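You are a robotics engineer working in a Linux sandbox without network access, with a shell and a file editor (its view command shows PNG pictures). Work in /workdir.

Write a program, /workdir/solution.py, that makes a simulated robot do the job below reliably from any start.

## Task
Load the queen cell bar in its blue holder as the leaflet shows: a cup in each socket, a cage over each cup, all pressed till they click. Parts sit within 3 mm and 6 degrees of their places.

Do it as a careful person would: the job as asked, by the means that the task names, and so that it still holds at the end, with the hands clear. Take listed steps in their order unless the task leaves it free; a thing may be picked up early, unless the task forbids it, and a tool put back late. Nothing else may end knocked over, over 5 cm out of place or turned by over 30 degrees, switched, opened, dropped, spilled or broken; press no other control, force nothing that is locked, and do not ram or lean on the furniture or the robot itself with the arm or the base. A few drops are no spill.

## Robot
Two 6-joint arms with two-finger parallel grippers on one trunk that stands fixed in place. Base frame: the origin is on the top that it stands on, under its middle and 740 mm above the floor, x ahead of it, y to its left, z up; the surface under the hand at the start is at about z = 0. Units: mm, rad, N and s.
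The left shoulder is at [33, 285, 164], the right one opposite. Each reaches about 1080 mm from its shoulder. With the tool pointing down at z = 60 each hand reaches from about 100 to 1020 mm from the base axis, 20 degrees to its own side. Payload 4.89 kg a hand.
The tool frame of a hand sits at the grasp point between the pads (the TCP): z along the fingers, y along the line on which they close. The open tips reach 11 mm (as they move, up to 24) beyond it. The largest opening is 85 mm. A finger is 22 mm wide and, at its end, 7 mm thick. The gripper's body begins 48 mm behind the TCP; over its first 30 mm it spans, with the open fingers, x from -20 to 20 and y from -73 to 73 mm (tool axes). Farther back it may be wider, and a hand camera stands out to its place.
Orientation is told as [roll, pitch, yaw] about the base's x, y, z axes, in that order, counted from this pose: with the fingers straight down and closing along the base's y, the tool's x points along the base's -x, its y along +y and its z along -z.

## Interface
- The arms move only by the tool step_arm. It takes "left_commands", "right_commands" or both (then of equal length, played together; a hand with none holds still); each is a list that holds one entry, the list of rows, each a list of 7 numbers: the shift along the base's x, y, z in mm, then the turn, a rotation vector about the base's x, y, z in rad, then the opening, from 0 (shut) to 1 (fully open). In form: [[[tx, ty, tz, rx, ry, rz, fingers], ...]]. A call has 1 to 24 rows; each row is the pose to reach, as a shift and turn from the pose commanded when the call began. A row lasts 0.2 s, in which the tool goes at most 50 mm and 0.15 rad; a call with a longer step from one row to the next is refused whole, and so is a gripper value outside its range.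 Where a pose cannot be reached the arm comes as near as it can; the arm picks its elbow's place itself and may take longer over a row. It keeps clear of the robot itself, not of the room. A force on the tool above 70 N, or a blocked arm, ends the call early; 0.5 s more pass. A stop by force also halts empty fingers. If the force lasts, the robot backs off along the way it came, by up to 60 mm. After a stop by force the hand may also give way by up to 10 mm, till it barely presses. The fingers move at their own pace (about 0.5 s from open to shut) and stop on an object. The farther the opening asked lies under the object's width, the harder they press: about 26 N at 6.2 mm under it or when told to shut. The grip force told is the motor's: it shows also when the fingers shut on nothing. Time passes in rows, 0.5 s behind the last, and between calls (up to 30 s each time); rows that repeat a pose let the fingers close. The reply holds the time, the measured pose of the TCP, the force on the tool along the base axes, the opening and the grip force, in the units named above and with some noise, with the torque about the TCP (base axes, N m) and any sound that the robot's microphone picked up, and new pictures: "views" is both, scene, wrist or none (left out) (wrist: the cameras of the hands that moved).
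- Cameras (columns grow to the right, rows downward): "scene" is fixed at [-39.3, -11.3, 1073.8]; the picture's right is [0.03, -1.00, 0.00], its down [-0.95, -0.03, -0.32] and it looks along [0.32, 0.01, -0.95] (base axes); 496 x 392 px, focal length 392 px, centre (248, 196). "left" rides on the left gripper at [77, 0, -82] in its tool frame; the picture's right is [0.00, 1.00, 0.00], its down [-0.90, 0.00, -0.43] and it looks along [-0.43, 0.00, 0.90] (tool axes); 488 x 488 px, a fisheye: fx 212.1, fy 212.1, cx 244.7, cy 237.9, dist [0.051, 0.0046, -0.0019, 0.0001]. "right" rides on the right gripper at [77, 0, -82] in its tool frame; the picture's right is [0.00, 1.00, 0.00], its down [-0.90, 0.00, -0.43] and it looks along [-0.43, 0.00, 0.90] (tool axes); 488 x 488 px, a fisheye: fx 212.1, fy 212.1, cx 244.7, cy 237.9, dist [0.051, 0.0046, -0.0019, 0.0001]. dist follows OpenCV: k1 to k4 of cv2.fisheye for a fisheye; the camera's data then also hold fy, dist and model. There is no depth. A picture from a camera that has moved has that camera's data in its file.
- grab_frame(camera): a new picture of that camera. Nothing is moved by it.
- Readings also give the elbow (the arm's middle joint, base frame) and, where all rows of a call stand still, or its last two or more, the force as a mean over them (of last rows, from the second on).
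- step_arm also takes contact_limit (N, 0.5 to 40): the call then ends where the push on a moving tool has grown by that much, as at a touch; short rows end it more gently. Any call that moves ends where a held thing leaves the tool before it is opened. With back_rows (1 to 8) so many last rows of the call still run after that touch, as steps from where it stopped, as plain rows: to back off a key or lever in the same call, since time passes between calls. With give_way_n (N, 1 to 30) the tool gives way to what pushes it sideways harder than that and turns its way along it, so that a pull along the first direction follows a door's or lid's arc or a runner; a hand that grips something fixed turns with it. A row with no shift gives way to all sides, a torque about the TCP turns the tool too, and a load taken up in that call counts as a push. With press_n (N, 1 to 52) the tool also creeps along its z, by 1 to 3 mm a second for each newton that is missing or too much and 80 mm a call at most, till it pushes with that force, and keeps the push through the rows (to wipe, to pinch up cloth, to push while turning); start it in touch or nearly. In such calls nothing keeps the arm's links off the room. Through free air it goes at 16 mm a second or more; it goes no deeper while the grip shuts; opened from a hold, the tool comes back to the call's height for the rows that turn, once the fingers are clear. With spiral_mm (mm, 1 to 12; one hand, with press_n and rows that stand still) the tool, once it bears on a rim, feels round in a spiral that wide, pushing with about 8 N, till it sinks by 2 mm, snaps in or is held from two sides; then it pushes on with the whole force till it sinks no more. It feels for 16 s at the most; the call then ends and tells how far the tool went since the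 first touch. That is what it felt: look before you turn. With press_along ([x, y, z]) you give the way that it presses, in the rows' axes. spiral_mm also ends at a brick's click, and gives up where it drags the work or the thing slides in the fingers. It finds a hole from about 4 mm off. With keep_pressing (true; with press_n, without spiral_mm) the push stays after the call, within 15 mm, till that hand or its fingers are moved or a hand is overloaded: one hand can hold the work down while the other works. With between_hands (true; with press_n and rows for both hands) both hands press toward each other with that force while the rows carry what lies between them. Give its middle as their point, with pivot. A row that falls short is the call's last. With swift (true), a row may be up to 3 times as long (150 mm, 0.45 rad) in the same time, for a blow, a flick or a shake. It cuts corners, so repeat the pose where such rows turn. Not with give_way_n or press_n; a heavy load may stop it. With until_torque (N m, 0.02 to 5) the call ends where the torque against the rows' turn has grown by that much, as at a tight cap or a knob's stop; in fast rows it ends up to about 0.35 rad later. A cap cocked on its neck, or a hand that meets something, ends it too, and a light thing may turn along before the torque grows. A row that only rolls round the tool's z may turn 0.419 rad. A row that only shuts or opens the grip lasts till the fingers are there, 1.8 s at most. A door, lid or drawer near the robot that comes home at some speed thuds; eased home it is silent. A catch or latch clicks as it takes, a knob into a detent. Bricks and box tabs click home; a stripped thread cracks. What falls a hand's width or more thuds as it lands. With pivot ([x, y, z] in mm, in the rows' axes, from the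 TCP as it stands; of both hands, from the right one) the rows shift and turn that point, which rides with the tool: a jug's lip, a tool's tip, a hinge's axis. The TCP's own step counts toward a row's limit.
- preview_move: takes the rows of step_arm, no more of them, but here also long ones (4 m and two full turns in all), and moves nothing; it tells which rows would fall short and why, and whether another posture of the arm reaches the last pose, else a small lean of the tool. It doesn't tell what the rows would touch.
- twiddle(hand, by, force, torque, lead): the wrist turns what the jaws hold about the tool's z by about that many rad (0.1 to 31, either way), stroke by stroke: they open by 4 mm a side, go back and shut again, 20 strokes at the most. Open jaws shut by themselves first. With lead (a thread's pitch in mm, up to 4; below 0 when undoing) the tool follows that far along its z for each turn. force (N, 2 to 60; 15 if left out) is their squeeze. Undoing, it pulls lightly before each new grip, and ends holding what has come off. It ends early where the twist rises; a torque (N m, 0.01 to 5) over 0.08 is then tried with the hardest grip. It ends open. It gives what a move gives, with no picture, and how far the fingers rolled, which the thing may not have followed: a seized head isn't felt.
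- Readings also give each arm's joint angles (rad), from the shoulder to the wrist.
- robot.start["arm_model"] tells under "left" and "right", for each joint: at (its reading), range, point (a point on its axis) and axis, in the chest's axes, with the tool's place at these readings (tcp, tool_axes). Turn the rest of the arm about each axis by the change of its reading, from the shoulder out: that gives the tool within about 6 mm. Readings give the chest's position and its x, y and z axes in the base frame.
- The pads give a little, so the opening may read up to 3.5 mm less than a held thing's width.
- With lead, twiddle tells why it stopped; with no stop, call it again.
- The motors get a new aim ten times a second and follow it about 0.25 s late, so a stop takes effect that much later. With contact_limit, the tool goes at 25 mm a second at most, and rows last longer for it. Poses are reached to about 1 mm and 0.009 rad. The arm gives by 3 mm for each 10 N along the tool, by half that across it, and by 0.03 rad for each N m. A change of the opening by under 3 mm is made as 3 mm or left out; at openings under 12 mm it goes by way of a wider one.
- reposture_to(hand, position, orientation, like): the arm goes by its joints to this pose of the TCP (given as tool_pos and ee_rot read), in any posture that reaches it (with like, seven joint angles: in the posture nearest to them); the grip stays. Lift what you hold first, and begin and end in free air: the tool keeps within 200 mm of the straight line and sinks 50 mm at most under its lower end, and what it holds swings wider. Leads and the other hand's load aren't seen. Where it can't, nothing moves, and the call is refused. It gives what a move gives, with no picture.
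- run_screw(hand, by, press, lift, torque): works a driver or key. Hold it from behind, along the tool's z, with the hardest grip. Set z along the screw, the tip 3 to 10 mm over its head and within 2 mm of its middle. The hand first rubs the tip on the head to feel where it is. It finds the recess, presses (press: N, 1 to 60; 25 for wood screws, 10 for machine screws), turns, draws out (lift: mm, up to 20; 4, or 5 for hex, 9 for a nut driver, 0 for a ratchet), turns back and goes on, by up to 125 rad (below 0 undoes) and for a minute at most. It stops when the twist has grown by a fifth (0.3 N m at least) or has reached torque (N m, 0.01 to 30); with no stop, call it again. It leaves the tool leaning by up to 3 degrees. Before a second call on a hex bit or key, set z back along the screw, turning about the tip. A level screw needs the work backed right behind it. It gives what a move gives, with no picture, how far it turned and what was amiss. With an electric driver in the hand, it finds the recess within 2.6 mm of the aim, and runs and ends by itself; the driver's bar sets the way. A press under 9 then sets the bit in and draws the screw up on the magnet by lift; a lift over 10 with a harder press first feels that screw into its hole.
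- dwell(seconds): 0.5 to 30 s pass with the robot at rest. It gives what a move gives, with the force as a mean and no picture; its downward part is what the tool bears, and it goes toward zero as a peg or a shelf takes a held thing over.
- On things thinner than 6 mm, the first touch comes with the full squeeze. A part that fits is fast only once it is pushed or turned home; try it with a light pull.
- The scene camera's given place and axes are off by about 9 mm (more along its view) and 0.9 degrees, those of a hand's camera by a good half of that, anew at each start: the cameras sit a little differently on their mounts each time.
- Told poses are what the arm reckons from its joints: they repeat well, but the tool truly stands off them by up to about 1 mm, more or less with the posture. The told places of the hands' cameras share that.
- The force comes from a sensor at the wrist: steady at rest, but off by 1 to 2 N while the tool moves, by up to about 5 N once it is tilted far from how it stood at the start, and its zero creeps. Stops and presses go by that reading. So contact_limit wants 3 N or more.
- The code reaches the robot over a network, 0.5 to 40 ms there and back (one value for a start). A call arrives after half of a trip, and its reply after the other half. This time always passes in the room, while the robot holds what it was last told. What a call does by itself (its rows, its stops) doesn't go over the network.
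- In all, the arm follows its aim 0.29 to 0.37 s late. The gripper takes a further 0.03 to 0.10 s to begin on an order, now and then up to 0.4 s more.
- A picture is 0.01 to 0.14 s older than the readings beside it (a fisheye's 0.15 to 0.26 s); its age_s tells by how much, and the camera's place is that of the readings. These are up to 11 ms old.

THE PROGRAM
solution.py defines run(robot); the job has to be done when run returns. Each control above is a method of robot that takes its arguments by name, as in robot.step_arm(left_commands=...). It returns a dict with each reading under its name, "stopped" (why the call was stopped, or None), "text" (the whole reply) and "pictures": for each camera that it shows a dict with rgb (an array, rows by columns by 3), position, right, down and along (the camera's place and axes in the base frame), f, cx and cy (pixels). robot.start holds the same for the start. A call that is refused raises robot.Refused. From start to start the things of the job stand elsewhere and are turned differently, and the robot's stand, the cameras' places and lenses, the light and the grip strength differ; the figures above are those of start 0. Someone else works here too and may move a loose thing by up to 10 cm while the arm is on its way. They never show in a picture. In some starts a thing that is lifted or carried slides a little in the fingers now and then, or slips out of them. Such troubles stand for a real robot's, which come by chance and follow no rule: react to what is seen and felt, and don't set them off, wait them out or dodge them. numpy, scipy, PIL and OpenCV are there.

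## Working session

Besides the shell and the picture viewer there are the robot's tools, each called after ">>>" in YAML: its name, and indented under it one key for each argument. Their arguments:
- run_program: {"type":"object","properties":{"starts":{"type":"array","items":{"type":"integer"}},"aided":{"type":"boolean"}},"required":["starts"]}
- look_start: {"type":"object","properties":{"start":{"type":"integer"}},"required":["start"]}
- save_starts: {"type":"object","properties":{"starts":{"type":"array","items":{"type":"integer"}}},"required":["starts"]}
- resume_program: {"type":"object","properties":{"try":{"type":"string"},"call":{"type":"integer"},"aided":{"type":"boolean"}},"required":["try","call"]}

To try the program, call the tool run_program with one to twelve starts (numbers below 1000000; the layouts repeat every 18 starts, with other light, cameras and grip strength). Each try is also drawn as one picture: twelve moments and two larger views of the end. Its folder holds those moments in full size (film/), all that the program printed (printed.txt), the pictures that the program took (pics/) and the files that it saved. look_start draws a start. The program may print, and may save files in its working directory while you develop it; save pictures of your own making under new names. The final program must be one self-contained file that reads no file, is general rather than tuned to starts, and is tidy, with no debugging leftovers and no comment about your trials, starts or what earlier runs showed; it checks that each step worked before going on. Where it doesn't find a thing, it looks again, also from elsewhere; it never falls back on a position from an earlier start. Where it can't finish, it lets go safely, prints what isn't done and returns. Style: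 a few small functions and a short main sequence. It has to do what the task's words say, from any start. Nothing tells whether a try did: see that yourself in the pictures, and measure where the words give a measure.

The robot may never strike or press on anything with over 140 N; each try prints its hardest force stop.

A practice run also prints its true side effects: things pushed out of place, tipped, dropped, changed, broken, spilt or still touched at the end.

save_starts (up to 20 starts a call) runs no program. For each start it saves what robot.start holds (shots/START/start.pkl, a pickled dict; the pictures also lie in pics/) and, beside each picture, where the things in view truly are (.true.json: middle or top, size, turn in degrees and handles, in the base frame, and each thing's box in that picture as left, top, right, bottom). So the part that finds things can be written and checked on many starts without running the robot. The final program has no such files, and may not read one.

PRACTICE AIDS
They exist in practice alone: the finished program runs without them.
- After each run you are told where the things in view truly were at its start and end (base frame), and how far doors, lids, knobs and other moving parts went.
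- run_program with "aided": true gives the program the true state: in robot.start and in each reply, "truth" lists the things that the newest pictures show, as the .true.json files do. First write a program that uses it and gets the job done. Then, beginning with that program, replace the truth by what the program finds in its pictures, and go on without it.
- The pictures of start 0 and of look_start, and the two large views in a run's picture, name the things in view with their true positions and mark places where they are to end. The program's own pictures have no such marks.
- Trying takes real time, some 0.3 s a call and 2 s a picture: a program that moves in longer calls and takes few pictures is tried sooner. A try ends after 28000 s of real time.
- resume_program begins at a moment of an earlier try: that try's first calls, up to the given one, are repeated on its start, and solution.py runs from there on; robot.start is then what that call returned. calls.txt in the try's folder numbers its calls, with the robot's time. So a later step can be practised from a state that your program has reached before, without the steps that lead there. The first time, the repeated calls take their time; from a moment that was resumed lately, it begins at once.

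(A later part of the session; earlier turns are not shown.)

```bash
cd /workdir && sed -n 1,480p solution.py
```

```text
"""Load the queen cell bar: bar into its holder, a cup into each socket, a cage over each cup."""
import contextlib
import functools
import itertools
from dataclasses import dataclass, replace

import cv2
import numpy as np
from scipy import ndimage
from scipy.spatial.transform import Rotation

EX, EY, UP = np.eye(3)
TOOL_DOWN = np.diag([-1.0, 1.0, -1.0])
WRIST = 242.0
CAMERA_PLACE = np.array([77.0, 0.0, -82.0])
CAMERA_AXES = np.array([[0, 1, 0], [-0.9023, 0, -0.4311], [-0.4311, 0, 0.9023]]).T

# Shapes in mm. Boxes are (low corner, high corner) in their thing's frame, long side along y.
PLATE = ((-45, -150, 0), (45, 150, 12))
SUPPORTS = [((-18, y - 7.6, 12), (18, y + 7.6, 22)) for y in (-40.3, 40.3)]
POCKETS = [((-28, y - 15, 12), (28, y + 15, 35)) for y in (-115, 115)]
NEXT_STATION = ((140, 660, 0), (400, 1200, 280))
WALL = 385.0
BAR = ((-18, -120, 0), (18, 120, 12))
SOCKETS = [np.array([0.0, y, 0.0]) for y in (-90, -45, 0, 45, 90)]
RACK_SPOTS = [(-28, -50, 0), (-28, 0, 0), (-28, 50, 0), (28, -25, 0), (28, 25, 0)]
BAR_SEAT, BAR_LEAD_IN, FLANGE_TOP, SOCKET_TOP = 22.0, 13.0, 15.0, 23.0


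@dataclass(frozen=True)
class Kind:
    """A turned part, with its profile as (height, radius) from the end that goes down.

    `seat` is that end's height on the bar, and `lead_in` how far above the seat it meets what guides it.
    """
    name: str
    profile: tuple
    colour_change: float
    seat: float
    lead_in: float
    radius: float
    length: float


CUP = Kind("cup", ((0, 0), (0, 4.6), (1.5, 6), (7, 6), (7, 8.5), (23, 8.5), (25, 6.5), (25, 5.5),
                   (33, 5.5), (33, 0)), 25, 16, 7, 8.5, 33)
CAGE = Kind("cage", ((0, 0), (0, 13.6), (64, 13.6), (64, 14), (72, 14), (72, 0)), 64, 15, 34, 13.75, 72)


@dataclass(frozen=True, eq=False)
class Pose:
    pos: np.ndarray
    rot: np.ndarray

    def __call__(self, points):
        return np.asarray(points, float) @ self.rot.T + self.pos

    def __mul__(self, other):
        return Pose(self(other.pos), self.rot @ other.rot)

    def inverse(self):
        return Pose(-self.pos @ self.rot, self.rot.T)

    def shifted(self, shift):
        return Pose(self.pos + shift, self.rot)

    @property
    def axis(self):
        return self.rot[:, 2]


@dataclass(eq=False)
class Part:
    kind: Kind
    pose: Pose

    @property
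    def middle(self):
        return self.pose(UP * self.kind.length / 2)

    @property
    def spine(self):
        return self.pose(np.outer(np.linspace(0, self.kind.length, 5), UP))

    @property
    def heights(self):
        """Heights at which its middle may be found."""
        return self.kind.radius + np.array([0, 6, 12])

    @property
    def level(self):
        return abs(self.spine[:, 2] - self.kind.radius).max() < 1.2


@dataclass(eq=False)
class Bar:
    pose: Pose
    heights = (12, 23, 34, 44)

    @property
    def middle(self):
        return self.pose(UP * 12)

    @property
    def spine(self):
        return self.pose([(0, y, 12) for y in range(-110, 111, 20)])


@dataclass(eq=False)
class Block:
    """An obstacle: a rectangle with rounded corners, solid up to the height `top`."""
    pose: Pose
    half_x: float
    half_y: float
    top: float
    corner: float = 0.0


def unit(vector):
    return vector / (np.linalg.norm(vector, axis=-1, keepdims=True) + 1e-12)


def turn(vector):
    return Rotation.from_rotvec(vector).as_matrix()


def heading(angle):
    return np.array([np.cos(angle), np.sin(angle), 0.0])


def axes_of(z, x):
    """Right-handed axes with this z, and x as near to the given one as it can be."""
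    x = unit(x - z * (x @ z))
    return np.column_stack([x, np.cross(z, x), z])


def flat_pose(x, y, yaw, z=0.0):
    return Pose(np.array([x, y, z], float), turn(UP * yaw))


def lying(kind, middle, axis):
    return Part(kind, Pose(middle - axis * kind.length / 2, axes_of(axis, UP)))


def gap(a, b):
    """Distance seen from above."""
    return np.linalg.norm((np.asarray(a) - b)[..., :2], axis=-1)


def over(pose, box, points):
    """Which points lie above a box that is centred on this pose."""
    return (abs(pose.inverse()(points))[..., :2] < box[1][:2]).all(-1)


def ramp(values, low, high):
    return np.clip((values - low) / (high - low), 0, 1)


# ---------------------------------------------------------------- pictures and outline fitting

class View:
    """One picture of a hand camera. `mount` is that hand's array of camera mounting errors."""

    def __init__(self, picture, tool, opening, mount):
        self.lens, self.tool, self.mount = picture, tool, mount
        rgb = picture["rgb"].astype(np.float32)
        row, column = np.indices(rgb.shape[:2])
        side = abs(column - picture["cx"])
        between_fingers = (side < opening * 0.9 - 8) & (row < 375)
        self.clear = (np.hypot(side, row - picture["cy"]) < 232) & ((row < 268) | between_fingers)
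        top, low = rgb.max(2), rgb.min(2)
        grey = self.clear & (top - low < 0.25 * top) & (top > 40) & (top < 245)
        cast = np.median(rgb[grey] / top[grey][:, None], 0) if grey.any() else np.ones(3)
        balanced = rgb * (cast.mean() / cast).astype(np.float32)
        glare = ramp(low, 215, 250)[..., None]
        self.rgb = np.minimum(balanced * (1 - glare) + rgb * glare, 255)
        self.overexposed = ramp(top, 240, 252)

    def camera(self, mount=None):
        mount = self.mount if mount is None else mount
        return self.tool * Pose(CAMERA_PLACE + mount[:3], CAMERA_AXES @ turn(mount[3:]))

    def project(self, points, mount=None):
        x, y, z = np.moveaxis(self.camera(mount).inverse()(points), -1, 0)
        radius = np.hypot(x, y) + 1e-9
        angle, lens = np.arctan2(radius, z), self.lens
        scale = angle * np.polyval([*lens["dist"][::-1], 1], angle ** 2) / radius
        return np.stack([lens["f"] * scale * x + lens["cx"], lens["fy"] * scale * y + lens["cy"]], -1)

    def shows(self, pixels):
        return sample(self.clear.astype(np.float32), pixels) > 0.9


def sample(image, pixels):
    grid = pixels.reshape(len(pixels), -1, 2).astype(np.float32)
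    values = cv2.remap(image, grid[..., 0], grid[..., 1], cv2.INTER_CUBIC)
    return values.reshape(pixels.shape[:-1] + image.shape[2:])


def box_outline(box, eye, top_only=False):
    """Points and tangents on the edges of a box that bound it as seen from the eye."""
    corners, points, tangents = np.array(box, float), [], []
    faces_eye = np.array([eye < corners[0], eye > corners[1]])
    for along, (a, b) in enumerate(((1, 2), (0, 2), (0, 1))):
        for i, j in itertools.product((0, 1), (0, 1)):
            if faces_eye[i, a] != faces_eye[j, b] and (not top_only or (b, j) == (2, 1)):
                for place in np.arange(corners[0, along] + 2.5, corners[1, along] - 2, 5):
                    points.append(np.zeros(3))
                    points[-1][[along, a, b]] = place, corners[i, a], corners[j, b]
                    tangents.append(np.eye(3)[along])
    return np.reshape(points, (-1, 3)), np.reshape(tangents, (-1, 3))


def turned_outline(profile, eye, colour_change=None):
    """Points and tangents on the visible outline of a body turned about z."""
    profile = np.array(profile, float)
    angles = np.linspace(0, 2 * np.pi, 36, endpoint=False)
    outward = np.array([heading(a) for a in angles])
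    facing = [(h1 - h0) * (outward @ eye - r0) > (r1 - r0) * (eye[2] - h0)
              for (h0, r0), (h1, r1) in zip(profile, profile[1:])]
    points, tangents = [], []
    for i, (height, radius) in enumerate(profile[1:-1]):
        seen = facing[i] | facing[i + 1] if height == colour_change else facing[i] ^ facing[i + 1]
        points += list(outward[seen] * radius + UP * height)
        tangents += list(np.cross(UP, outward[seen]))
        length = profile[i + 2, 0] - height
        if length > 3 and radius < np.hypot(*eye[:2]):
            for side in (-1, 1):
                rim = radius * heading(np.arctan2(eye[1], eye[0]) + side * np.arccos(radius / np.hypot(*eye[:2])))
                points += [rim + UP * (height + h) for h in np.arange(1, length - 0.5, 2)]
                tangents += [UP] * (len(points) - len(tangents))
    points, tangents = np.array(points), np.array(tangents)
    rays = points[:, None] + unit(eye - points)[:, None] * np.arange(1.0, 20, 1.5)[:, None]
    solid = np.interp(rays[..., 2], profile[:, 0] + np.arange(len(profile)) * 1e-6, profile[:, 1])
    visible = (np.hypot(rays[..., 0], rays[..., 1]) > solid - 0.2).all(1)
    return points[visible], tangents[visible]


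def joined(outlines):
    return tuple(np.vstack(column) for column in zip(*outlines))


def holder_outline(eye):
    return joined([box_outline(PLATE, eye, top_only=True)] + [box_outline(box, eye) for box in SUPPORTS])


def bar_outline(eye):
    flange = ((12, 0), (12, 13.5), (FLANGE_TOP, 13.5), (FLANGE_TOP, 11), (SOCKET_TOP - 1, 11), (SOCKET_TOP - 1, 0))
    outlines = [box_outline(BAR, eye, top_only=True)]
    for socket in SOCKETS:
        points, tangents = turned_outline(flange, eye - socket)
        on_wood = points[:, 2] <= FLANGE_TOP
        outlines.append((points[on_wood] + socket, tangents[on_wood]))
    return joined(outlines)


def find_edges(view, image, pose, outline, reach):
    """For each outline point in view, the strongest edge within `reach` pixels across it."""
    points, tangents = outline(pose.inverse()(view.camera().pos))
    pixels = view.project(pose(points))
    normals = unit(view.project(pose(points + 0.1 * tangents)) - pixels)[:, ::-1] * [-1, 1]
    steps = np.arange(-reach - 1.5, reach + 1.6, 0.25)
    lines = sample(image, pixels[:, None] + steps[:, None] * normals[:, None]).reshape(len(points), len(steps), -1)
    slope = 4 * np.linalg.norm(ndimage.gaussian_filter1d(lines, 2, axis=1, order=1), axis=2)
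    peak = (slope[:, 1:-1] >= slope[:, :-2]) & (slope[:, 1:-1] > slope[:, 2:]) & (abs(steps[1:-1]) <= reach)
    merit = slope[:, 1:-1] * peak * np.exp(-(steps[1:-1] / reach) ** 2)
    best, index = merit.argmax(1) + 1, np.arange(len(points))
    before, at, after = (slope[index, best + k] for k in (-1, 0, 1))
    offset = steps[best] + 0.125 * (before - after) / np.minimum(before - 2 * at + after, -1e-6)
    shown = view.shows(pixels)
    found = shown & (merit.max(1) > 0) & (at > 9)
    return points[found], (pixels + offset[:, None] * normals)[found], normals[found], shown.sum()


def fit(pose, outline, views, images, freedom, reaches=(6, 3, 2), mount=None):
    """Lay a model's outline on the pictures' edges; returns its pose and the share of the outline that matches.

    `freedom` is the expected error: shift along the base's axes (mm), turn about the thing's own (rad).
    With `mount`, the camera's mounting errors are fitted too and written into that array.
    """
    spread = np.array([*freedom, *([5, 5, 5, 0.01, 0.01, 0.01] if mount is not None else [])])
    guess = np.zeros(len(spread))

    def moved(x):
        return Pose(pose.pos + x[:3] * spread[:3], pose.rot @ turn(x[3:6] * spread[3:6]))

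    def misses(x):
        trial = None if mount is None else x[6:] * spread[6:]
        return np.concatenate([((view.project(moved(x)(points), trial) - pixels) * normals).sum(1)
                               for view, (points, pixels, normals, _) in zip(views, edges)])

    for reach in reaches:
        edges = [find_edges(view, image, moved(guess), outline, reach) for view, image in zip(views, images)]
        for _ in range(3):
            miss = misses(guess)
            slopes = np.column_stack([(misses(guess + step) - miss) * 100 for step in np.eye(len(guess)) / 100])
            weighted = slopes.T / (1 + (miss * 3 / reach) ** 2) / 2
            guess = guess - np.linalg.solve(weighted @ slopes + np.eye(len(guess)), weighted @ miss + guess)
        if mount is not None:
            mount[:] = guess[6:] * spread[6:]
    return moved(guess), (abs(misses(guess)) < 1).sum() / max(sum(edge[3] for edge in edges), 20)


def fit_thing(thing, views, shift, reaches, spin=None):
    """Fit a part or the bar, which may be off by `shift` along the base's axes and by `spin` about its own."""
    images = [view.rgb for view in views]
    if isinstance(thing, Bar):
        pose, match = fit(thing.pose, bar_outline, views, images, (*shift, *(spin or (0.02, 0.01, 0.03))), reaches)
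        return Bar(pose), match
    kind, middle = thing.kind, Pose(UP * thing.kind.length / 2, np.eye(3))
    if kind is CAGE:
        sizes = [int(750 / np.linalg.norm(view.camera().pos - thing.middle)) | 1 for view in views]
        images = [cv2.morphologyEx(image, cv2.MORPH_CLOSE, np.ones((n, n))) for image, n in zip(images, sizes)]

    def outline(eye):
        points, tangents = turned_outline(kind.profile, eye + middle.pos, kind.colour_change)
        return points - middle.pos, tangents

    pose, match = fit(thing.pose * middle, outline, views, images, (*shift, *(spin or (0.1, 0.08, 0.01))), reaches)
    return Part(kind, pose * middle.inverse()), match


# ---------------------------------------------------------------- finding things on the table

class Plan:
    """A view redrawn from above on a square grid, as maps (0 to 1) of the colours that matter."""

    def __init__(self, view, centre, half, cell, height=14.0):
        xs, ys = (centre[i] + np.arange(-half[i], half[i], cell) for i in (0, 1))
        self.cell, self.points = cell, np.stack(np.broadcast_arrays(xs[:, None], ys[None], height), -1)
        pixels, eye = view.project(self.points), view.camera().pos
        self.slant = gap(self.points, eye) / (eye[2] - height)
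        self.shown = view.shows(pixels) & (self.slant < 1.2)
        rgb = np.clip(sample(view.rgb, pixels), 1, 255)
        hue, saturation, value = np.moveaxis(cv2.cvtColor(rgb, cv2.COLOR_RGB2HSV), -1, 0)
        pale = self.shown & (saturation < 0.25)
        table = np.percentile(value[pale], 40) if pale.any() else 128
        level = cv2.medianBlur(np.where(pale, value, table).astype(np.uint8), int(95 / cell) | 1).astype(np.float32)
        coloured = self.shown * ramp(saturation, 0.3, 0.45) * ramp(value, 35, 60)
        unstained = self.shown * ramp(saturation, 0.38, 0.28) * ~((hue > 150) & (hue < 270) & (saturation > 0.15))
        self.value = value
        self.blue = self.shown * ((hue > 175) & (hue < 245)) * ramp(saturation, 0.15, 0.3)
        self.yellow = coloured * ramp(hue, 35, 41) * (hue < 75)
        self.brown = self.shown * ramp(saturation, 0.2, 0.4) * ((hue < 36) | (hue > 340)) * ramp(value, 25, 45)
        faded = sample(view.overexposed, pixels)
        self.wood = self.shown * ramp(saturation + 0.14 * faded, 0.22, 0.34) * (hue > 10) * (hue < 38 + 80 * faded)
        self.wood *= value > 0.5 * table
        self.cream = unstained * ramp(value, level + 5, level + 10 + 0.5 * np.minimum(level, 245 - level).clip(0))
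        self.paper = unstained * ramp(value, table * 1.05, min(table * 1.5, (table + 255) / 2 + 5))


def patch(cell, angle, size, inside, outside=None):
    """Filter for the mean over the `inside` boxes less that over the rest of the `outside` box.

    Boxes are (from, to, half width) along the heading `angle`.
    """
    steps = np.arange(-(size // cell), size // cell + 1) * cell
    along = steps[:, None] * np.cos(angle) + steps[None] * np.sin(angle)
    across = abs(steps[None] * np.cos(angle) - steps[:, None] * np.sin(angle))

    def cover(start, end, half):
        return ramp(np.minimum(np.minimum(along - start, end - along), half - across), -cell / 2, cell / 2)

    inner = np.max([cover(*box) for box in inside], 0)
    weights = inner / inner.sum()
    if outside:
        outer = (cover(*outside) - np.max([cover(a - 2, b + 2, half + 2) for a, b, half in inside], 0)).clip(0)
        weights -= outer / outer.sum()
    return weights.astype(np.float32)


def respond(image, kernel):
    return cv2.filter2D(image.astype(np.float32), -1, kernel, borderType=cv2.BORDER_CONSTANT)


def likeness(kind, plan, angle):
    """How much each place looks like the middle of a part that lies with its top towards this heading."""
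    if kind is CUP:
        body = respond(plan.cream, patch(plan.cell, angle, 28, [(-9, 8, 7.5), (-15, -9, 5)], (-22, 16, 15)))
        return body * (0.4 + 0.6 * respond(plan.brown, patch(plan.cell, angle, 28, [(10, 16, 4)])))
    mesh = ndimage.grey_closing(plan.yellow, int(5 / plan.cell) | 1)
    tube = respond(mesh, patch(plan.cell, angle, 50, [(-34, 27, 11)], (-44, 38, 17)))
    return tube * (0.7 + 0.3 * respond(plan.cream, patch(plan.cell, angle, 50, [(29, 36, 10)])))


def overlaps(part, other):
    """Whether the middle of a part lies where another part is, as seen from above."""
    local = abs((part.middle - other.middle) * [1, 1, 0] @ other.pose.rot)
    return local[1] < other.kind.radius + 3 and local[2] < other.kind.length / 2 + 5


def lying_parts(view, widest=0.85):
    """The cups and cages that lie below a view."""
    eye = view.camera().pos
    half = (eye[2] - 14) * widest + 45
    plan, parts = Plan(view, eye, (half, half), 1.5), []
    angles = np.radians(np.arange(0, 360, 10))
    for kind in (CAGE, CUP):
        scores = np.array([likeness(kind, plan, angle) for angle in angles])
        best = scores.max(0) * (plan.slant < widest)
        while best.max() > 0.4:
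            cell = np.unravel_index(best.argmax(), best.shape)
            rough = lying(kind, plan.points[cell], heading(angles[scores[:, cell[0], cell[1]].argmax()]))
            part, match = fit_thing(rough, [view], (3, 3, 3), (4, 2), (0.1, 0.05, 0.01))
            sure = match > 0.4 if kind is CAGE else match > 0.7 and match * best[cell] > 0.48
            if sure and shows_whole(view, part) and not any(overlaps(part, other) for other in parts):
                parts.append(part)
            local = abs((plan.points - rough.middle) @ rough.pose.rot)
            best[(local[..., 1] < kind.radius * 1.6) & (local[..., 2] < kind.length * 0.7)] = 0
    return parts


def slant(view, point):
    eye = view.camera().pos
    return gap(point, eye) / (eye[2] - point[2])


def shows_whole(view, thing):
    return view.shows(view.project(thing.spine[[0, -1]] if isinstance(thing, Part) else thing.spine[4:-4])).all()


def best_views(thing, views):
    return sorted((view for view in views if shows_whole(view, thing)), key=lambda view: slant(view, thing.middle))[:3]


def lowered(thing, view, height):
    """The thing moved along the line of sight until its middle is at this height."""
    sight = thing.middle - view.camera().pos
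    return replace(thing, pose=thing.pose.shifted(sight * (height - thing.middle[2]) / sight[2]))


def located(thing, views):
    """The thing fitted in the views that see it best, and how well it matches.

    It may lie higher than the table, and a part's ends or the bar's sockets may have been mistaken for each other.
    """
    def best_fit(guesses, *known):
        fits = [fit_thing(guess, views, (3, 3, 1.5), (5, 3, 2)) for guess in guesses]
        return max([*known, *fits], key=lambda found: found[1] - found[0].middle[2] / 400)

    views = best_views(thing, views)
    if not views:
        return thing, 0.0
    thing, match = best_fit([lowered(thing, views[0], height) for height in thing.heights])
    if isinstance(thing, Bar):
        others = [Bar(thing.pose * Pose(socket, turn(EX * tilt))) for socket in SOCKETS for tilt in (-0.05, 0, 0.05)]
    else:
        axis = thing.pose.axis
        others = [lying(thing.kind, thing.middle + axis * slide, axis * way)
                  for slide, way in ((-7, 1), (7, 1), (0, -1), (-8, -1))]
    return best_fit(others, (thing, match))


def levelled(part, views):
    """The part fitted as lying flat on the table."""
    views = best_views(part, views) or views[:1]
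    flat = lying(part.kind, lowered(part, views[0], part.kind.radius).middle, unit(part.pose.axis * [1, 1, 0]))
    return fit_thing(flat, views, (2, 2, 0.01), (3, 2), (0.05, 1e-4, 1e-4))[0]


class Mosaic:
    """The colour maps of several views, each place taken from the view that looks most steeply down on it."""

    def __init__(self, views, height=12.0):
        plans = [Plan(view, (330, 50), (330, 650), 2.0, height) for view in views]
        slants = np.array([np.where(plan.shown, plan.slant, 9) for plan in plans])
        self.cell, self.points, choice = 2.0, plans[0].points, slants.argmin(0)[None]
        for name in ("blue", "wood", "cream", "paper", "value", "shown"):
            setattr(self, name, np.take_along_axis(np.array([getattr(plan, name) for plan in plans]), choice, 0)[0])

    def rectangles(self, mask, closing, opening):
        """The connected patches of a mask as (pose, width, length), largest first."""
        mask = mask.astype(np.uint8)
        for operation, size in ((cv2.MORPH_CLOSE, closing), (cv2.MORPH_OPEN, opening)):
            disc = cv2.getStructuringElement(cv2.MORPH_ELLIPSE, (int(size / self.cell) | 1,) * 2)
            mask = cv2.morphologyEx(mask, operation, disc)
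        labels, count = ndimage.label(mask)
        found = []
        for label in range(1, count + 1):
            (x, y), (a, b), angle = cv2.minAreaRect(self.points[labels == label][:, :2].astype(np.float32))
```

```bash
cd /workdir && sed -n 480,920p solution.py
```

```text
            (x, y), (a, b), angle = cv2.minAreaRect(self.points[labels == label][:, :2].astype(np.float32))
            yaw = (angle + (90 if a > b else 0) + 90) % 180 - 90
            found.append((flat_pose(x, y, np.radians(yaw)), min(a, b) + self.cell, max(a, b) + self.cell))
        return sorted(found, key=lambda item: -item[1] * item[2])

    def best_match(self, score, angles):
        scores = np.array([score(angle) for angle in angles])
        index, row, column = np.unravel_index(scores.argmax(), scores.shape)
        return flat_pose(*self.points[row, column, :2], angles[index]), scores.max()


def find_holder(mosaic):
    for pose, width, length in mosaic.rectangles(mosaic.blue > 0.5, 40, 30):
        if abs(width - 90) < 25 and abs(length - 300) < 35:
            return pose
    return None


def find_bar(views, known=None):
    """The bar is a cream strip with five dark sockets in a row; it lies on the table or on the holder."""
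    def search(height):
        def score(angle):
            wood = [(y - 7, y + 7, 15) for y in (-112, -67.5, -22.5, 22.5, 67.5, 112)]
            sockets = patch(mosaic.cell, angle + np.pi / 2, 136, [(s[1] - 10, s[1] + 10, 10) for s in SOCKETS])
            around = patch(mosaic.cell, angle + np.pi / 2, 136, [(-120, 120, 18)], (-134, 134, 28))
            return respond(mosaic.cream, patch(mosaic.cell, angle + np.pi / 2, 136, wood) - sockets + around)

        mosaic = Mosaic(views, height)
        pose, _ = mosaic.best_match(score, np.radians(np.arange(-90, 90, 3)))
        return located(Bar(pose.shifted(UP * (height - 12))), views)

    bar, match = located(known, views) if known else (None, 0.0)
    for height in (12, 40, 26):
        if match < 0.88:
            bar, match = max((bar, match), search(height), key=lambda found: found[1])
    if bar.spine[:, 2].max() < 16:
        bar = Bar(Pose(bar.pose.pos * [1, 1, 0], axes_of(UP, bar.pose.rot[:, 0])))
    return bar if match > 0.55 else None


def find_leaflet(mosaic):
    """The middle of the leaflet's lower edge; the sheet rises along this pose's x."""
    def score(angle):
        return respond(mosaic.paper, patch(mosaic.cell, angle, 216, [(0, 12, 210)], (-14, 12, 214)))

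    pose, match = mosaic.best_match(score, np.radians(np.arange(-45, 46, 1.5)))
    return pose if match > 0.5 else None


def find_woodwork(mosaic, holder, bar, parts):
    """The racks and other wooden things that stand about, as blocks."""
    blocks, wood = [], mosaic.wood * ~over(holder, PLATE, mosaic.points) * ~over(bar.pose, BAR, mosaic.points)
    while True:
        pose, match = mosaic.best_match(
            lambda angle: respond(wood, patch(mosaic.cell, angle, 104, [(-55, 55, 75)], (-65, 65, 85))),
            np.radians(np.arange(-90, 90, 2)))
        if match < 0.6:
            break
        blocks += rack_blocks(mosaic, pose)
        wood = wood * (abs(pose.inverse()(mosaic.points))[..., :2] > [65, 85]).any(-1)
    for part in parts:
        wood = wood * (gap(mosaic.points, part.middle) > part.kind.length / 2)
    others = [found for found in mosaic.rectangles(wood > 0.5, 30, 36) if found[2] > 90]
    return blocks + [Block(pose, width / 2 + 5, length / 2 + 25, 45) for pose, width, length in others]


def rack_blocks(mosaic, pose):
    """A rack is a thick board with five dark holes, or a thin one with five pegs, in rows of three and two."""
    def around(spots, radius):
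        return [mosaic.value[gap(mosaic.points, spot) < radius] for spot in spots]

    layouts = [pose(np.array(RACK_SPOTS) * [flip, 1, 1]) for flip in (1, -1)]
    spots = max(layouts, key=lambda spots: np.median([np.std(values) for values in around(spots, 15)]))
    shades = [np.percentile(near, 30) / np.median(far) for near, far in zip(around(spots, 6), around(spots, 17))]
    if np.median(shades) < 0.75:
        return [Block(pose, 55, 75, 20)]
    return [Block(pose, 55, 75, 10)] + [Block(flat_pose(*spot[:2], 0), 11, 11, 22, 11) for spot in spots]


# ---------------------------------------------------------------- the hands

class Setback(Exception):
    """A step did not go as planned."""


class Lost(Setback):
    """Things are no longer where they were last seen."""


def finger_depth(opening):
    """How far the fingertips reach beyond the TCP."""
    return np.sqrt(57.5 ** 2 - (opening / 2 - 5.5) ** 2) - 33


@functools.lru_cache(None)
def hand_shape(opening):
    """Balls (x, y, z, radius) in the tool frame that cover the fingers, the gripper and the camera."""
    half, tip = opening / 2, finger_depth(opening)
    finger = [(x, half + y, tip, 0) for x in (-11, -5.5, 0, 5.5, 11) for y in (0, 7)]
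    finger += [(x * side, half + y, tip - back, 0) for x, y in ((11, 0), (11, 7), (7, 14)) for side in (-1, 1)
               for back in (7, 14, 21, 28)]
    finger += [(x, half + y, tip - back, 7) for x, y, back in
               ((-7, 8, 35), (7, 8, 35), (-13, 7, 44), (13, 7, 44), (-7, 25, 50), (7, 25, 50), (0, 17, 43))]
    finger += [(0, half / 2 + 40, tip / 2 - 62, 12), (0, 58 + half / 8, -72, 13), (-12, 20, -60, 12), (12, 20, -60, 12)]
    body = [(0, 0, -98, 42), (0, 0, -140, 42), (0, 0, -190, 48), (0, 0, -WRIST, 70)]
    cameras = [(81, 0, -97, 28), (-40, 0, -96, 23), (-40, 0, -110, 23)]
    return np.vstack([finger, np.array(finger) * [1, -1, 1, 1], body, cameras])


def angle_between(a, b):
    return Rotation.from_matrix(a.rot @ b.rot.T).magnitude()


def distance(a, b):
    """How far two poses lie apart, a turn counting like the shift of a point 150 mm away."""
    return np.linalg.norm(a.pos - b.pos) + 150 * angle_between(a, b)


def subdivided(waypoints, shift=45.0, spin=0.11):
    """Poses along the waypoints, after the first, no farther apart than `shift` and `spin`."""
    poses = []
    for a, b in zip(waypoints, waypoints[1:]):
        vector = Rotation.from_matrix(b.rot @ a.rot.T).as_rotvec()
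        count = int(max(np.linalg.norm(b.pos - a.pos) / shift, np.linalg.norm(vector) / spin)) + 1
        poses += [Pose(a.pos + (b.pos - a.pos) * t, turn(vector * t) @ a.rot) for t in np.arange(1, count + 1) / count]
    return poses


def at_height(pose, height):
    return pose.shifted(UP * (height - pose.pos[2]))


class Arm:
    def __init__(self, robot, side):
        self.robot, self.side, self.sign = robot, side, 1 if side == "left" else -1
        self.base = np.array([60.0, 420.0 * self.sign, 0.0])
        self.rest = Pose(np.array([450.0, 480.0 * self.sign, 330.0]), TOOL_DOWN)
        self.wall = np.inf
        self.mount, self.opening, self.clicked, self.task = np.zeros(6), 85.0, False, None
        self.read(robot.start)

    def read(self, reply):
        rot = Rotation.from_euler("xyz", reply[self.side + "_ee_rot"]).as_matrix() @ TOOL_DOWN
        self.pose = Pose(np.array(reply[self.side + "_tool_pos"], float), rot)
        self.width = reply[self.side + "_grip_width"]
        self.clicked |= any(sound in reply["text"] for sound in ("snap", "click"))

    def wrist_axes(self, pose):
        """The axes of the fourth and the fifth joint when the tool has this place and direction."""
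        x, y, _ = pose(-WRIST * UP) - self.base
        azimuth = np.arctan2(y, x) + self.sign * np.arcsin(min(1, 134 / np.hypot(x, y)))
        fourth = heading(azimuth + self.sign * np.pi / 2)
        return fourth, unit(self.sign * np.cross(pose.axis, fourth))

    def twist(self, pose):
        """The angle of the last joint."""
        x, y, _ = self.wrist_axes(pose)[1] @ pose.rot
        return np.arctan2(y, -x)

    def slack(self, pose):
        """Roughly how many mm a pose lies within the reach of this arm; negative outside it."""
        wrist = pose(-WRIST * UP)
        own, other = gap(wrist, self.base), gap(wrist, self.base * [1, -1, 1])
        sideways = abs(self.wrist_axes(pose)[0] @ pose.axis)
        fingers = gap(pose([(x, y, 11) for x in (-11, 11) for y in (-50, 50)]), self.base).min()
        return min(own - 260, other - 270, 800 - own, 3 * (fingers - 95),
                   100 * (2.95 - abs(self.twist(pose))), 300 * (0.88 - sideways))

    def shape(self, pose, openings, load=()):
        """Balls in the base frame that cover hand, wrist and load."""
        balls = np.vstack([*(hand_shape(round(opening)) for opening in openings), *load])
        fourth, fifth = self.wrist_axes(pose)
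        knuckle = pose(-WRIST * UP) - 100 * fifth
        return np.vstack([np.column_stack([pose(balls[:, :3]), balls[:, 3]]),
                          [*knuckle, 80], [*(knuckle + 127 * fourth), 95]])

    def side_room(self, balls):
        """The room between these balls and the wall, the camera's pole and the other arm's shoulder."""
        poles = ((np.array([-40, 0, 0]), 12), (np.array([126, -300 * self.sign, 0]), 70))
        rooms = [self.wall - balls[:, 0]] + [gap(balls[:, :3], place) - radius for place, radius in poles]
        return (np.array(rooms) - balls[:, 3]).min(1)

    def swing(self, start, goal):
        """Waypoints that take the wrist round the arm's base and keep the last joint within its range."""
        def state(pose):
            x, y, _ = pose(-WRIST * UP) - self.base
            return np.array([np.hypot(x, y), np.arctan2(y, x), pose.pos[2], self.twist(pose), *pose.axis])

        count = int(max(np.linalg.norm(goal.pos - start.pos) / 80, abs(state(goal) - state(start))[3:].max() / 0.4))
        waypoints = []
        for radius, azimuth, height, twist, *axis in np.linspace(state(start), state(goal), count + 2)[1:-1]:
            axis = unit(np.array(axis))
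            pose = at_height(Pose(self.base + radius * heading(azimuth) + WRIST * axis, axes_of(axis, EX)), height)
            waypoints.append(Pose(pose.pos, pose.rot @ turn(UP * (twist - self.twist(pose)))))
        return waypoints + [goal]

    def commands(self, poses):
        rows, spin = [], np.zeros(3)
        for pose in poses:
            short = Rotation.from_matrix(pose.rot @ self.pose.rot.T).as_rotvec()
            spin = min(short, short - 2 * np.pi * unit(short), key=lambda vector: np.linalg.norm(vector - spin))
            rows.append([*map(float, pose.pos - self.pose.pos), *map(float, spin), float(self.opening) / 85])
        return {self.side + "_commands": [rows]}

    def can_follow(self, waypoints):
        if any(self.side_room(self.shape(pose, (self.opening,)))[0] < -3 for pose in waypoints):
            return False
        picks = np.unique(np.linspace(0, len(waypoints) - 1, 24).round().astype(int))
        try:
            reply = self.robot.preview_move(**self.commands([waypoints[i] for i in picks]))
        except self.robot.Refused:
            return False
        return "every row is in reach" in reply["text"]

    def step(self, poses, **options):
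        """One call of the robot; returns why it was stopped, if it was."""
        try:
            reply = self.robot.step_arm(**self.commands(poses), **options)
        except self.robot.Refused as refusal:
            raise Setback(str(refusal)) from refusal
        self.read(reply)
        if self.task and (self.width < self.task.grasp.width - 5 or "left the tool" in reply["text"]):
            self.task = None
            raise Lost("the thing slipped out of the fingers")
        return reply["stopped"]

    def move(self, *waypoints, pace=45.0):
        """Go through free air; if that fails, go back a little along the way."""
        poses = [self.pose] + subdivided([self.pose, *waypoints], pace)
        for first in range(1, len(poses), 20):
            chunk = poses[first:first + 20]
            stopped = self.step(chunk)
            if stopped or distance(self.pose, chunk[-1]) > 16:
                reached = np.argmin([distance(self.pose, pose) for pose in poses[:first + 20]])
                self.step(subdivided([self.pose, *poses[reached::-1][:4]], 20.0)[:24])
                raise Setback(f"the {self.side} arm did not get there: {stopped or 'out of reach'}")

    def settle(self, goal, point, tolerance=0.7):
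        """Bring a point of the tool frame closely to where it lies when the tool is at the goal."""
        for _ in range(2):
            if np.linalg.norm(self.pose(point) - goal(point)) > tolerance:
                self.step([Pose(goal(point) - self.pose.rot @ point, self.pose.rot)] * 2)

    def lower(self, depth, force=5.0, pace=1.0):
        """Go straight down until something is touched; tells whether that happened."""
        poses = subdivided([self.pose, self.pose.shifted(-UP * depth)], pace)
        return any(self.step(poses[first:first + 24], contact_limit=force) for first in range(0, len(poses), 24))

    def push(self, force):
        """Push straight down with this force and ease off again."""
        self.step([self.pose] * 8, press_n=force)
        self.step(subdivided([self.pose, self.pose.shifted(UP * (force / 3 + 3))], 8.0))

    def feel_round(self):
        """Feel in a spiral for the hole on whose rim the held thing has landed."""
        self.step([self.pose] * 3, press_n=9, spiral_mm=5, press_along=[0, 0, -1])

    def grip(self, opening):
        self.opening = np.clip(opening, 0, 85)
        self.step([self.pose] * 3)

    def look(self):
        self.step([self.pose])
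        picture = self.robot.grab_frame(camera=self.side)["pictures"][self.side]
        return View(picture, self.pose, self.width, self.mount)


# ---------------------------------------------------------------- what stands where, and how to get at it

class Obstacles:
    def __init__(self, blocks):
        self.places = np.array([block.pose.pos for block in blocks])
        self.axes = np.array([block.pose.rot for block in blocks])
        self.sizes = np.array([(block.half_x, block.half_y, block.top, block.corner) for block in blocks], float)

    def clearance(self, balls):
        """The least room round these balls; heights are known best, so room above a block counts threefold."""
        local = (balls[:, :3] - self.places[:, None]) @ self.axes
        half_x, half_y, top, corner = self.sizes.T[..., None]
        x, y = abs(local[..., 0]) - half_x + corner, abs(local[..., 1]) - half_y + corner
        beside = np.hypot(x.clip(0), y.clip(0)) + np.maximum(x, y).clip(None, 0) - corner - balls[:, 3]
        return np.maximum(beside, 3 * (local[..., 2] - top - balls[:, 3])).min()


def box_block(pose, box):
    low, high = np.array(box, float)
    return Block(Pose(pose((low + high) / 2 * [1, 1, 0]), pose.rot), *(high - low)[:2] / 2, high[2])


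def post(pose, radius, top):
    return Block(pose, radius, radius, top, radius)


def blocks_of(thing):
    pose = thing.pose
    if isinstance(thing, Bar):
        return [box_block(pose, BAR)] + [post(Pose(pose(socket), pose.rot), 11, SOCKET_TOP - 3) for socket in SOCKETS]
    radius, half = thing.kind.radius, thing.kind.length / 2
    if abs(pose.axis[2]) > 0.8:
        return [post(Pose(thing.middle, np.eye(3)), radius, half)]
    return [Block(Pose(thing.middle, pose.rot[:, [1, 2, 0]]), radius, half, radius, 2)]


def leaflet_block(edge):
    """The leaflet's slope, taken steeper than it is so that the margin grows with the height."""
    return Block(edge * Pose(np.array([48.0, 0, 133]), turn(-EY * np.radians(70))), 165, 220, 4)


@dataclass(eq=False)
class Grasp:
    """The tool's pose in the frame of the thing that it takes; `cost` counts against it like lacking room."""
    tool: Pose
    width: float
    opening: float
    cost: float = 0.0


def pinch(toward, across, width, corner):
    """The tool pointing `toward`, closing along `across`, with the lowest corner of its pads at `corner`."""
    rot = np.column_stack([np.cross(across, toward), across, toward])
    return Pose(corner - rot @ [11 * np.sign(round(rot[0, 0] * -1, 3)), 0, finger_depth(width)], rot)


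def slanted(pitch, roll=0.0):
    """Both ways round, the directions (toward, across) of a tool that leans from a thing's x towards its z."""
    rot = turn(UP * np.radians(roll)) @ turn(-EY * np.radians(pitch))
    return [(rot @ -EX, rot @ EY * way) for way in (1, -1)]


@functools.lru_cache(None)
def setting_grasps(kind):
    """Grasps that lean towards a lying part's top, so that it can be turned upright and set in its socket."""
    width = 2 * kind.radius
    grasps = []
    for pitch, margin in itertools.product((40, 32, 48, 55, 25), (7, 4)):
        heights = (6 + 22 * np.cos(np.radians(pitch)),) if kind is CUP else (46, 56, 36)
        for (way, (toward, across)), (rank, height) in itertools.product(enumerate(slanted(pitch)), enumerate(heights)):
            corner = np.array([-7 if kind is CUP else -10, 0, height])
            grasps.append(Grasp(pinch(toward, across, width, corner), width, width + 2 * margin,
                                abs(pitch - 40) / 20 + way / 2 + rank / 4))
    return grasps


@functools.lru_cache(None)
def shifting_grasps(kind):
    """All manner of grasps that will do for moving a lying part to another place."""
    width, middle, grasps = 2 * kind.radius, kind.length / 2, []
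    depths = (7, 4.5, 2.5) if kind is CUP else (10, 6, 3)
    places = (16, 11, 21) if kind is CUP else (36, 24, 48, 14, 58)
    pitches = (0, 22, -22, 42, -42, 55, -55)
    for pitch, roll, depth, place, margin in itertools.product(pitches, (0, 20, -20), depths, places, (7, 3.5)):
        cost = abs(pitch) / 40 + abs(roll) / 12 + (depths[0] - depth) / 3 + abs(place - places[0]) / 12
        corner = turn(UP * np.radians(roll)) @ [-depth, 0, place]
        grasps += [Grasp(pinch(*way, width, corner), width, width + 2 * margin, cost) for way in slanted(pitch, roll)]
    for lean, depth, aside, way in itertools.product(pitches[:5], depths[:2], (0, 6, -6), (1, -1)):
        toward = turn(UP * np.radians(lean)) @ -EX
        rot = axes_of(toward, np.cross(UP * way, toward))
        tool = Pose(UP * middle + rot @ [aside, 0, depth - finger_depth(kind.length)], rot)
        cost = (2.5 if kind is CUP else 1) + abs(lean) / 40 + (depths[0] - depth + abs(aside) / 2) / 3
        grasps.append(Grasp(tool, kind.length, kind.length + 13, cost))
    return grasps


def bar_grasps():
    """Grasps across the bar's width, in a frame that lies on the bar like that of a lying part."""
    to_bar = Pose(np.zeros(3), np.array([[0, -1, 0], [0, 0, -1], [1, 0, 0]], float))
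    grasps = []
    for pitch, place, margin in itertools.product((0, 15, -15, 30, -30, 45, -45), range(-60, 61, 15), (9, 5)):
        cost = abs(pitch) / 15 + abs(place) / 25
        corner = np.array([2, 0, place])
        grasps += [Grasp(to_bar * pinch(*way, 36, corner), 36, 36 + 2 * margin, cost) for way in slanted(pitch)]
    return grasps


@dataclass(eq=False)
class Move:
    """A way to take a thing from where it lies to a goal."""
    merit: float
    arm: Arm
    thing: object
    grasp: Grasp
    goal: Pose

    @property
    def foot(self):
        """The held thing's origin in the tool frame."""
        return self.grasp.tool.inverse().pos

    @property
    def load(self):
        """Balls in the tool frame that cover the held thing."""
        held = replace(self.thing, pose=self.grasp.tool.inverse())
        radius = 22 if isinstance(held, Bar) else held.kind.radius
        return [(*point + 0.6 * radius * unit(held.middle - point), radius) for point in held.spine]


def alike(a, b):
    return abs(a.pos - b.pos).max() < 8 and (a.rot * b.rot).sum() > 2.9


def room(arm, obstacles, tool, openings, enough=6.0):
    slack = arm.slack(tool)
    if slack > 0:
        balls = arm.shape(tool, openings)
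        slack = min(slack, *arm.side_room(balls))
    if slack <= 0:
        return -99.0
    return min(obstacles.clearance(balls), 3 * (balls[:, 2] - balls[:, 3]).min(), enough) + min(slack, 80) / 80 - 1


def moves(bench, arm, thing, grasps, goals, least):
    """The better moves that leave at least so much room at both ends; grasps that were tried before count less."""
    obstacles, picks, found = bench.obstacles(thing), [], []
    for grasp in grasps:
        tool = thing.pose * grasp.tool
        space = room(arm, obstacles, tool, (grasp.opening, grasp.width))
        if space > least:
            space -= 4.5 * sum(alike(tool, old) for old in bench.tried)
        if space > least:
            picks.append((space - grasp.cost, grasp))
    for merit, grasp in sorted(picks, key=lambda pick: -pick[0])[:12]:
        places = [(room(arm, obstacles, goal * grasp.tool, (grasp.width + 8, grasp.width)), goal) for goal in goals]
        found += [Move(merit + space, arm, thing, grasp, goal)
                  for space, goal in sorted(places, key=lambda place: -place[0])[:3] if space > least]
    return found


def route(arm, obstacles, start, goal, load=()):
    """Waypoints straight up, across and straight down to the goal. A load is carried no higher than need be."""
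    def clear_height(a, b):
        poses = [a] + subdivided([a, b], 25.0)
        balls = np.vstack([arm.shape(at_height(pose, 0), (arm.opening,), load) for pose in poses])
        height = max(30 - (balls[:, 2] - balls[:, 3]).min(), *((0,) if load else (80, start.pos[2], goal.pos[2])))
        while height < 340 and obstacles.clearance(balls + [0, 0, height - 6, 0]) < 15:
            height += 8
        return height

    way = [start, *subdivided([start, *arm.swing(start, goal)], 44.0, 0.21)]
    heights = [start.pos[2], *(clear_height(a, b) for a, b in zip(way, way[1:])), goal.pos[2]]
    heights = np.minimum(np.maximum.accumulate(heights)[1:], np.maximum.accumulate(heights[::-1])[:0:-1])
    across = [at_height(pose, height) for pose, height in zip(way, heights)]
```

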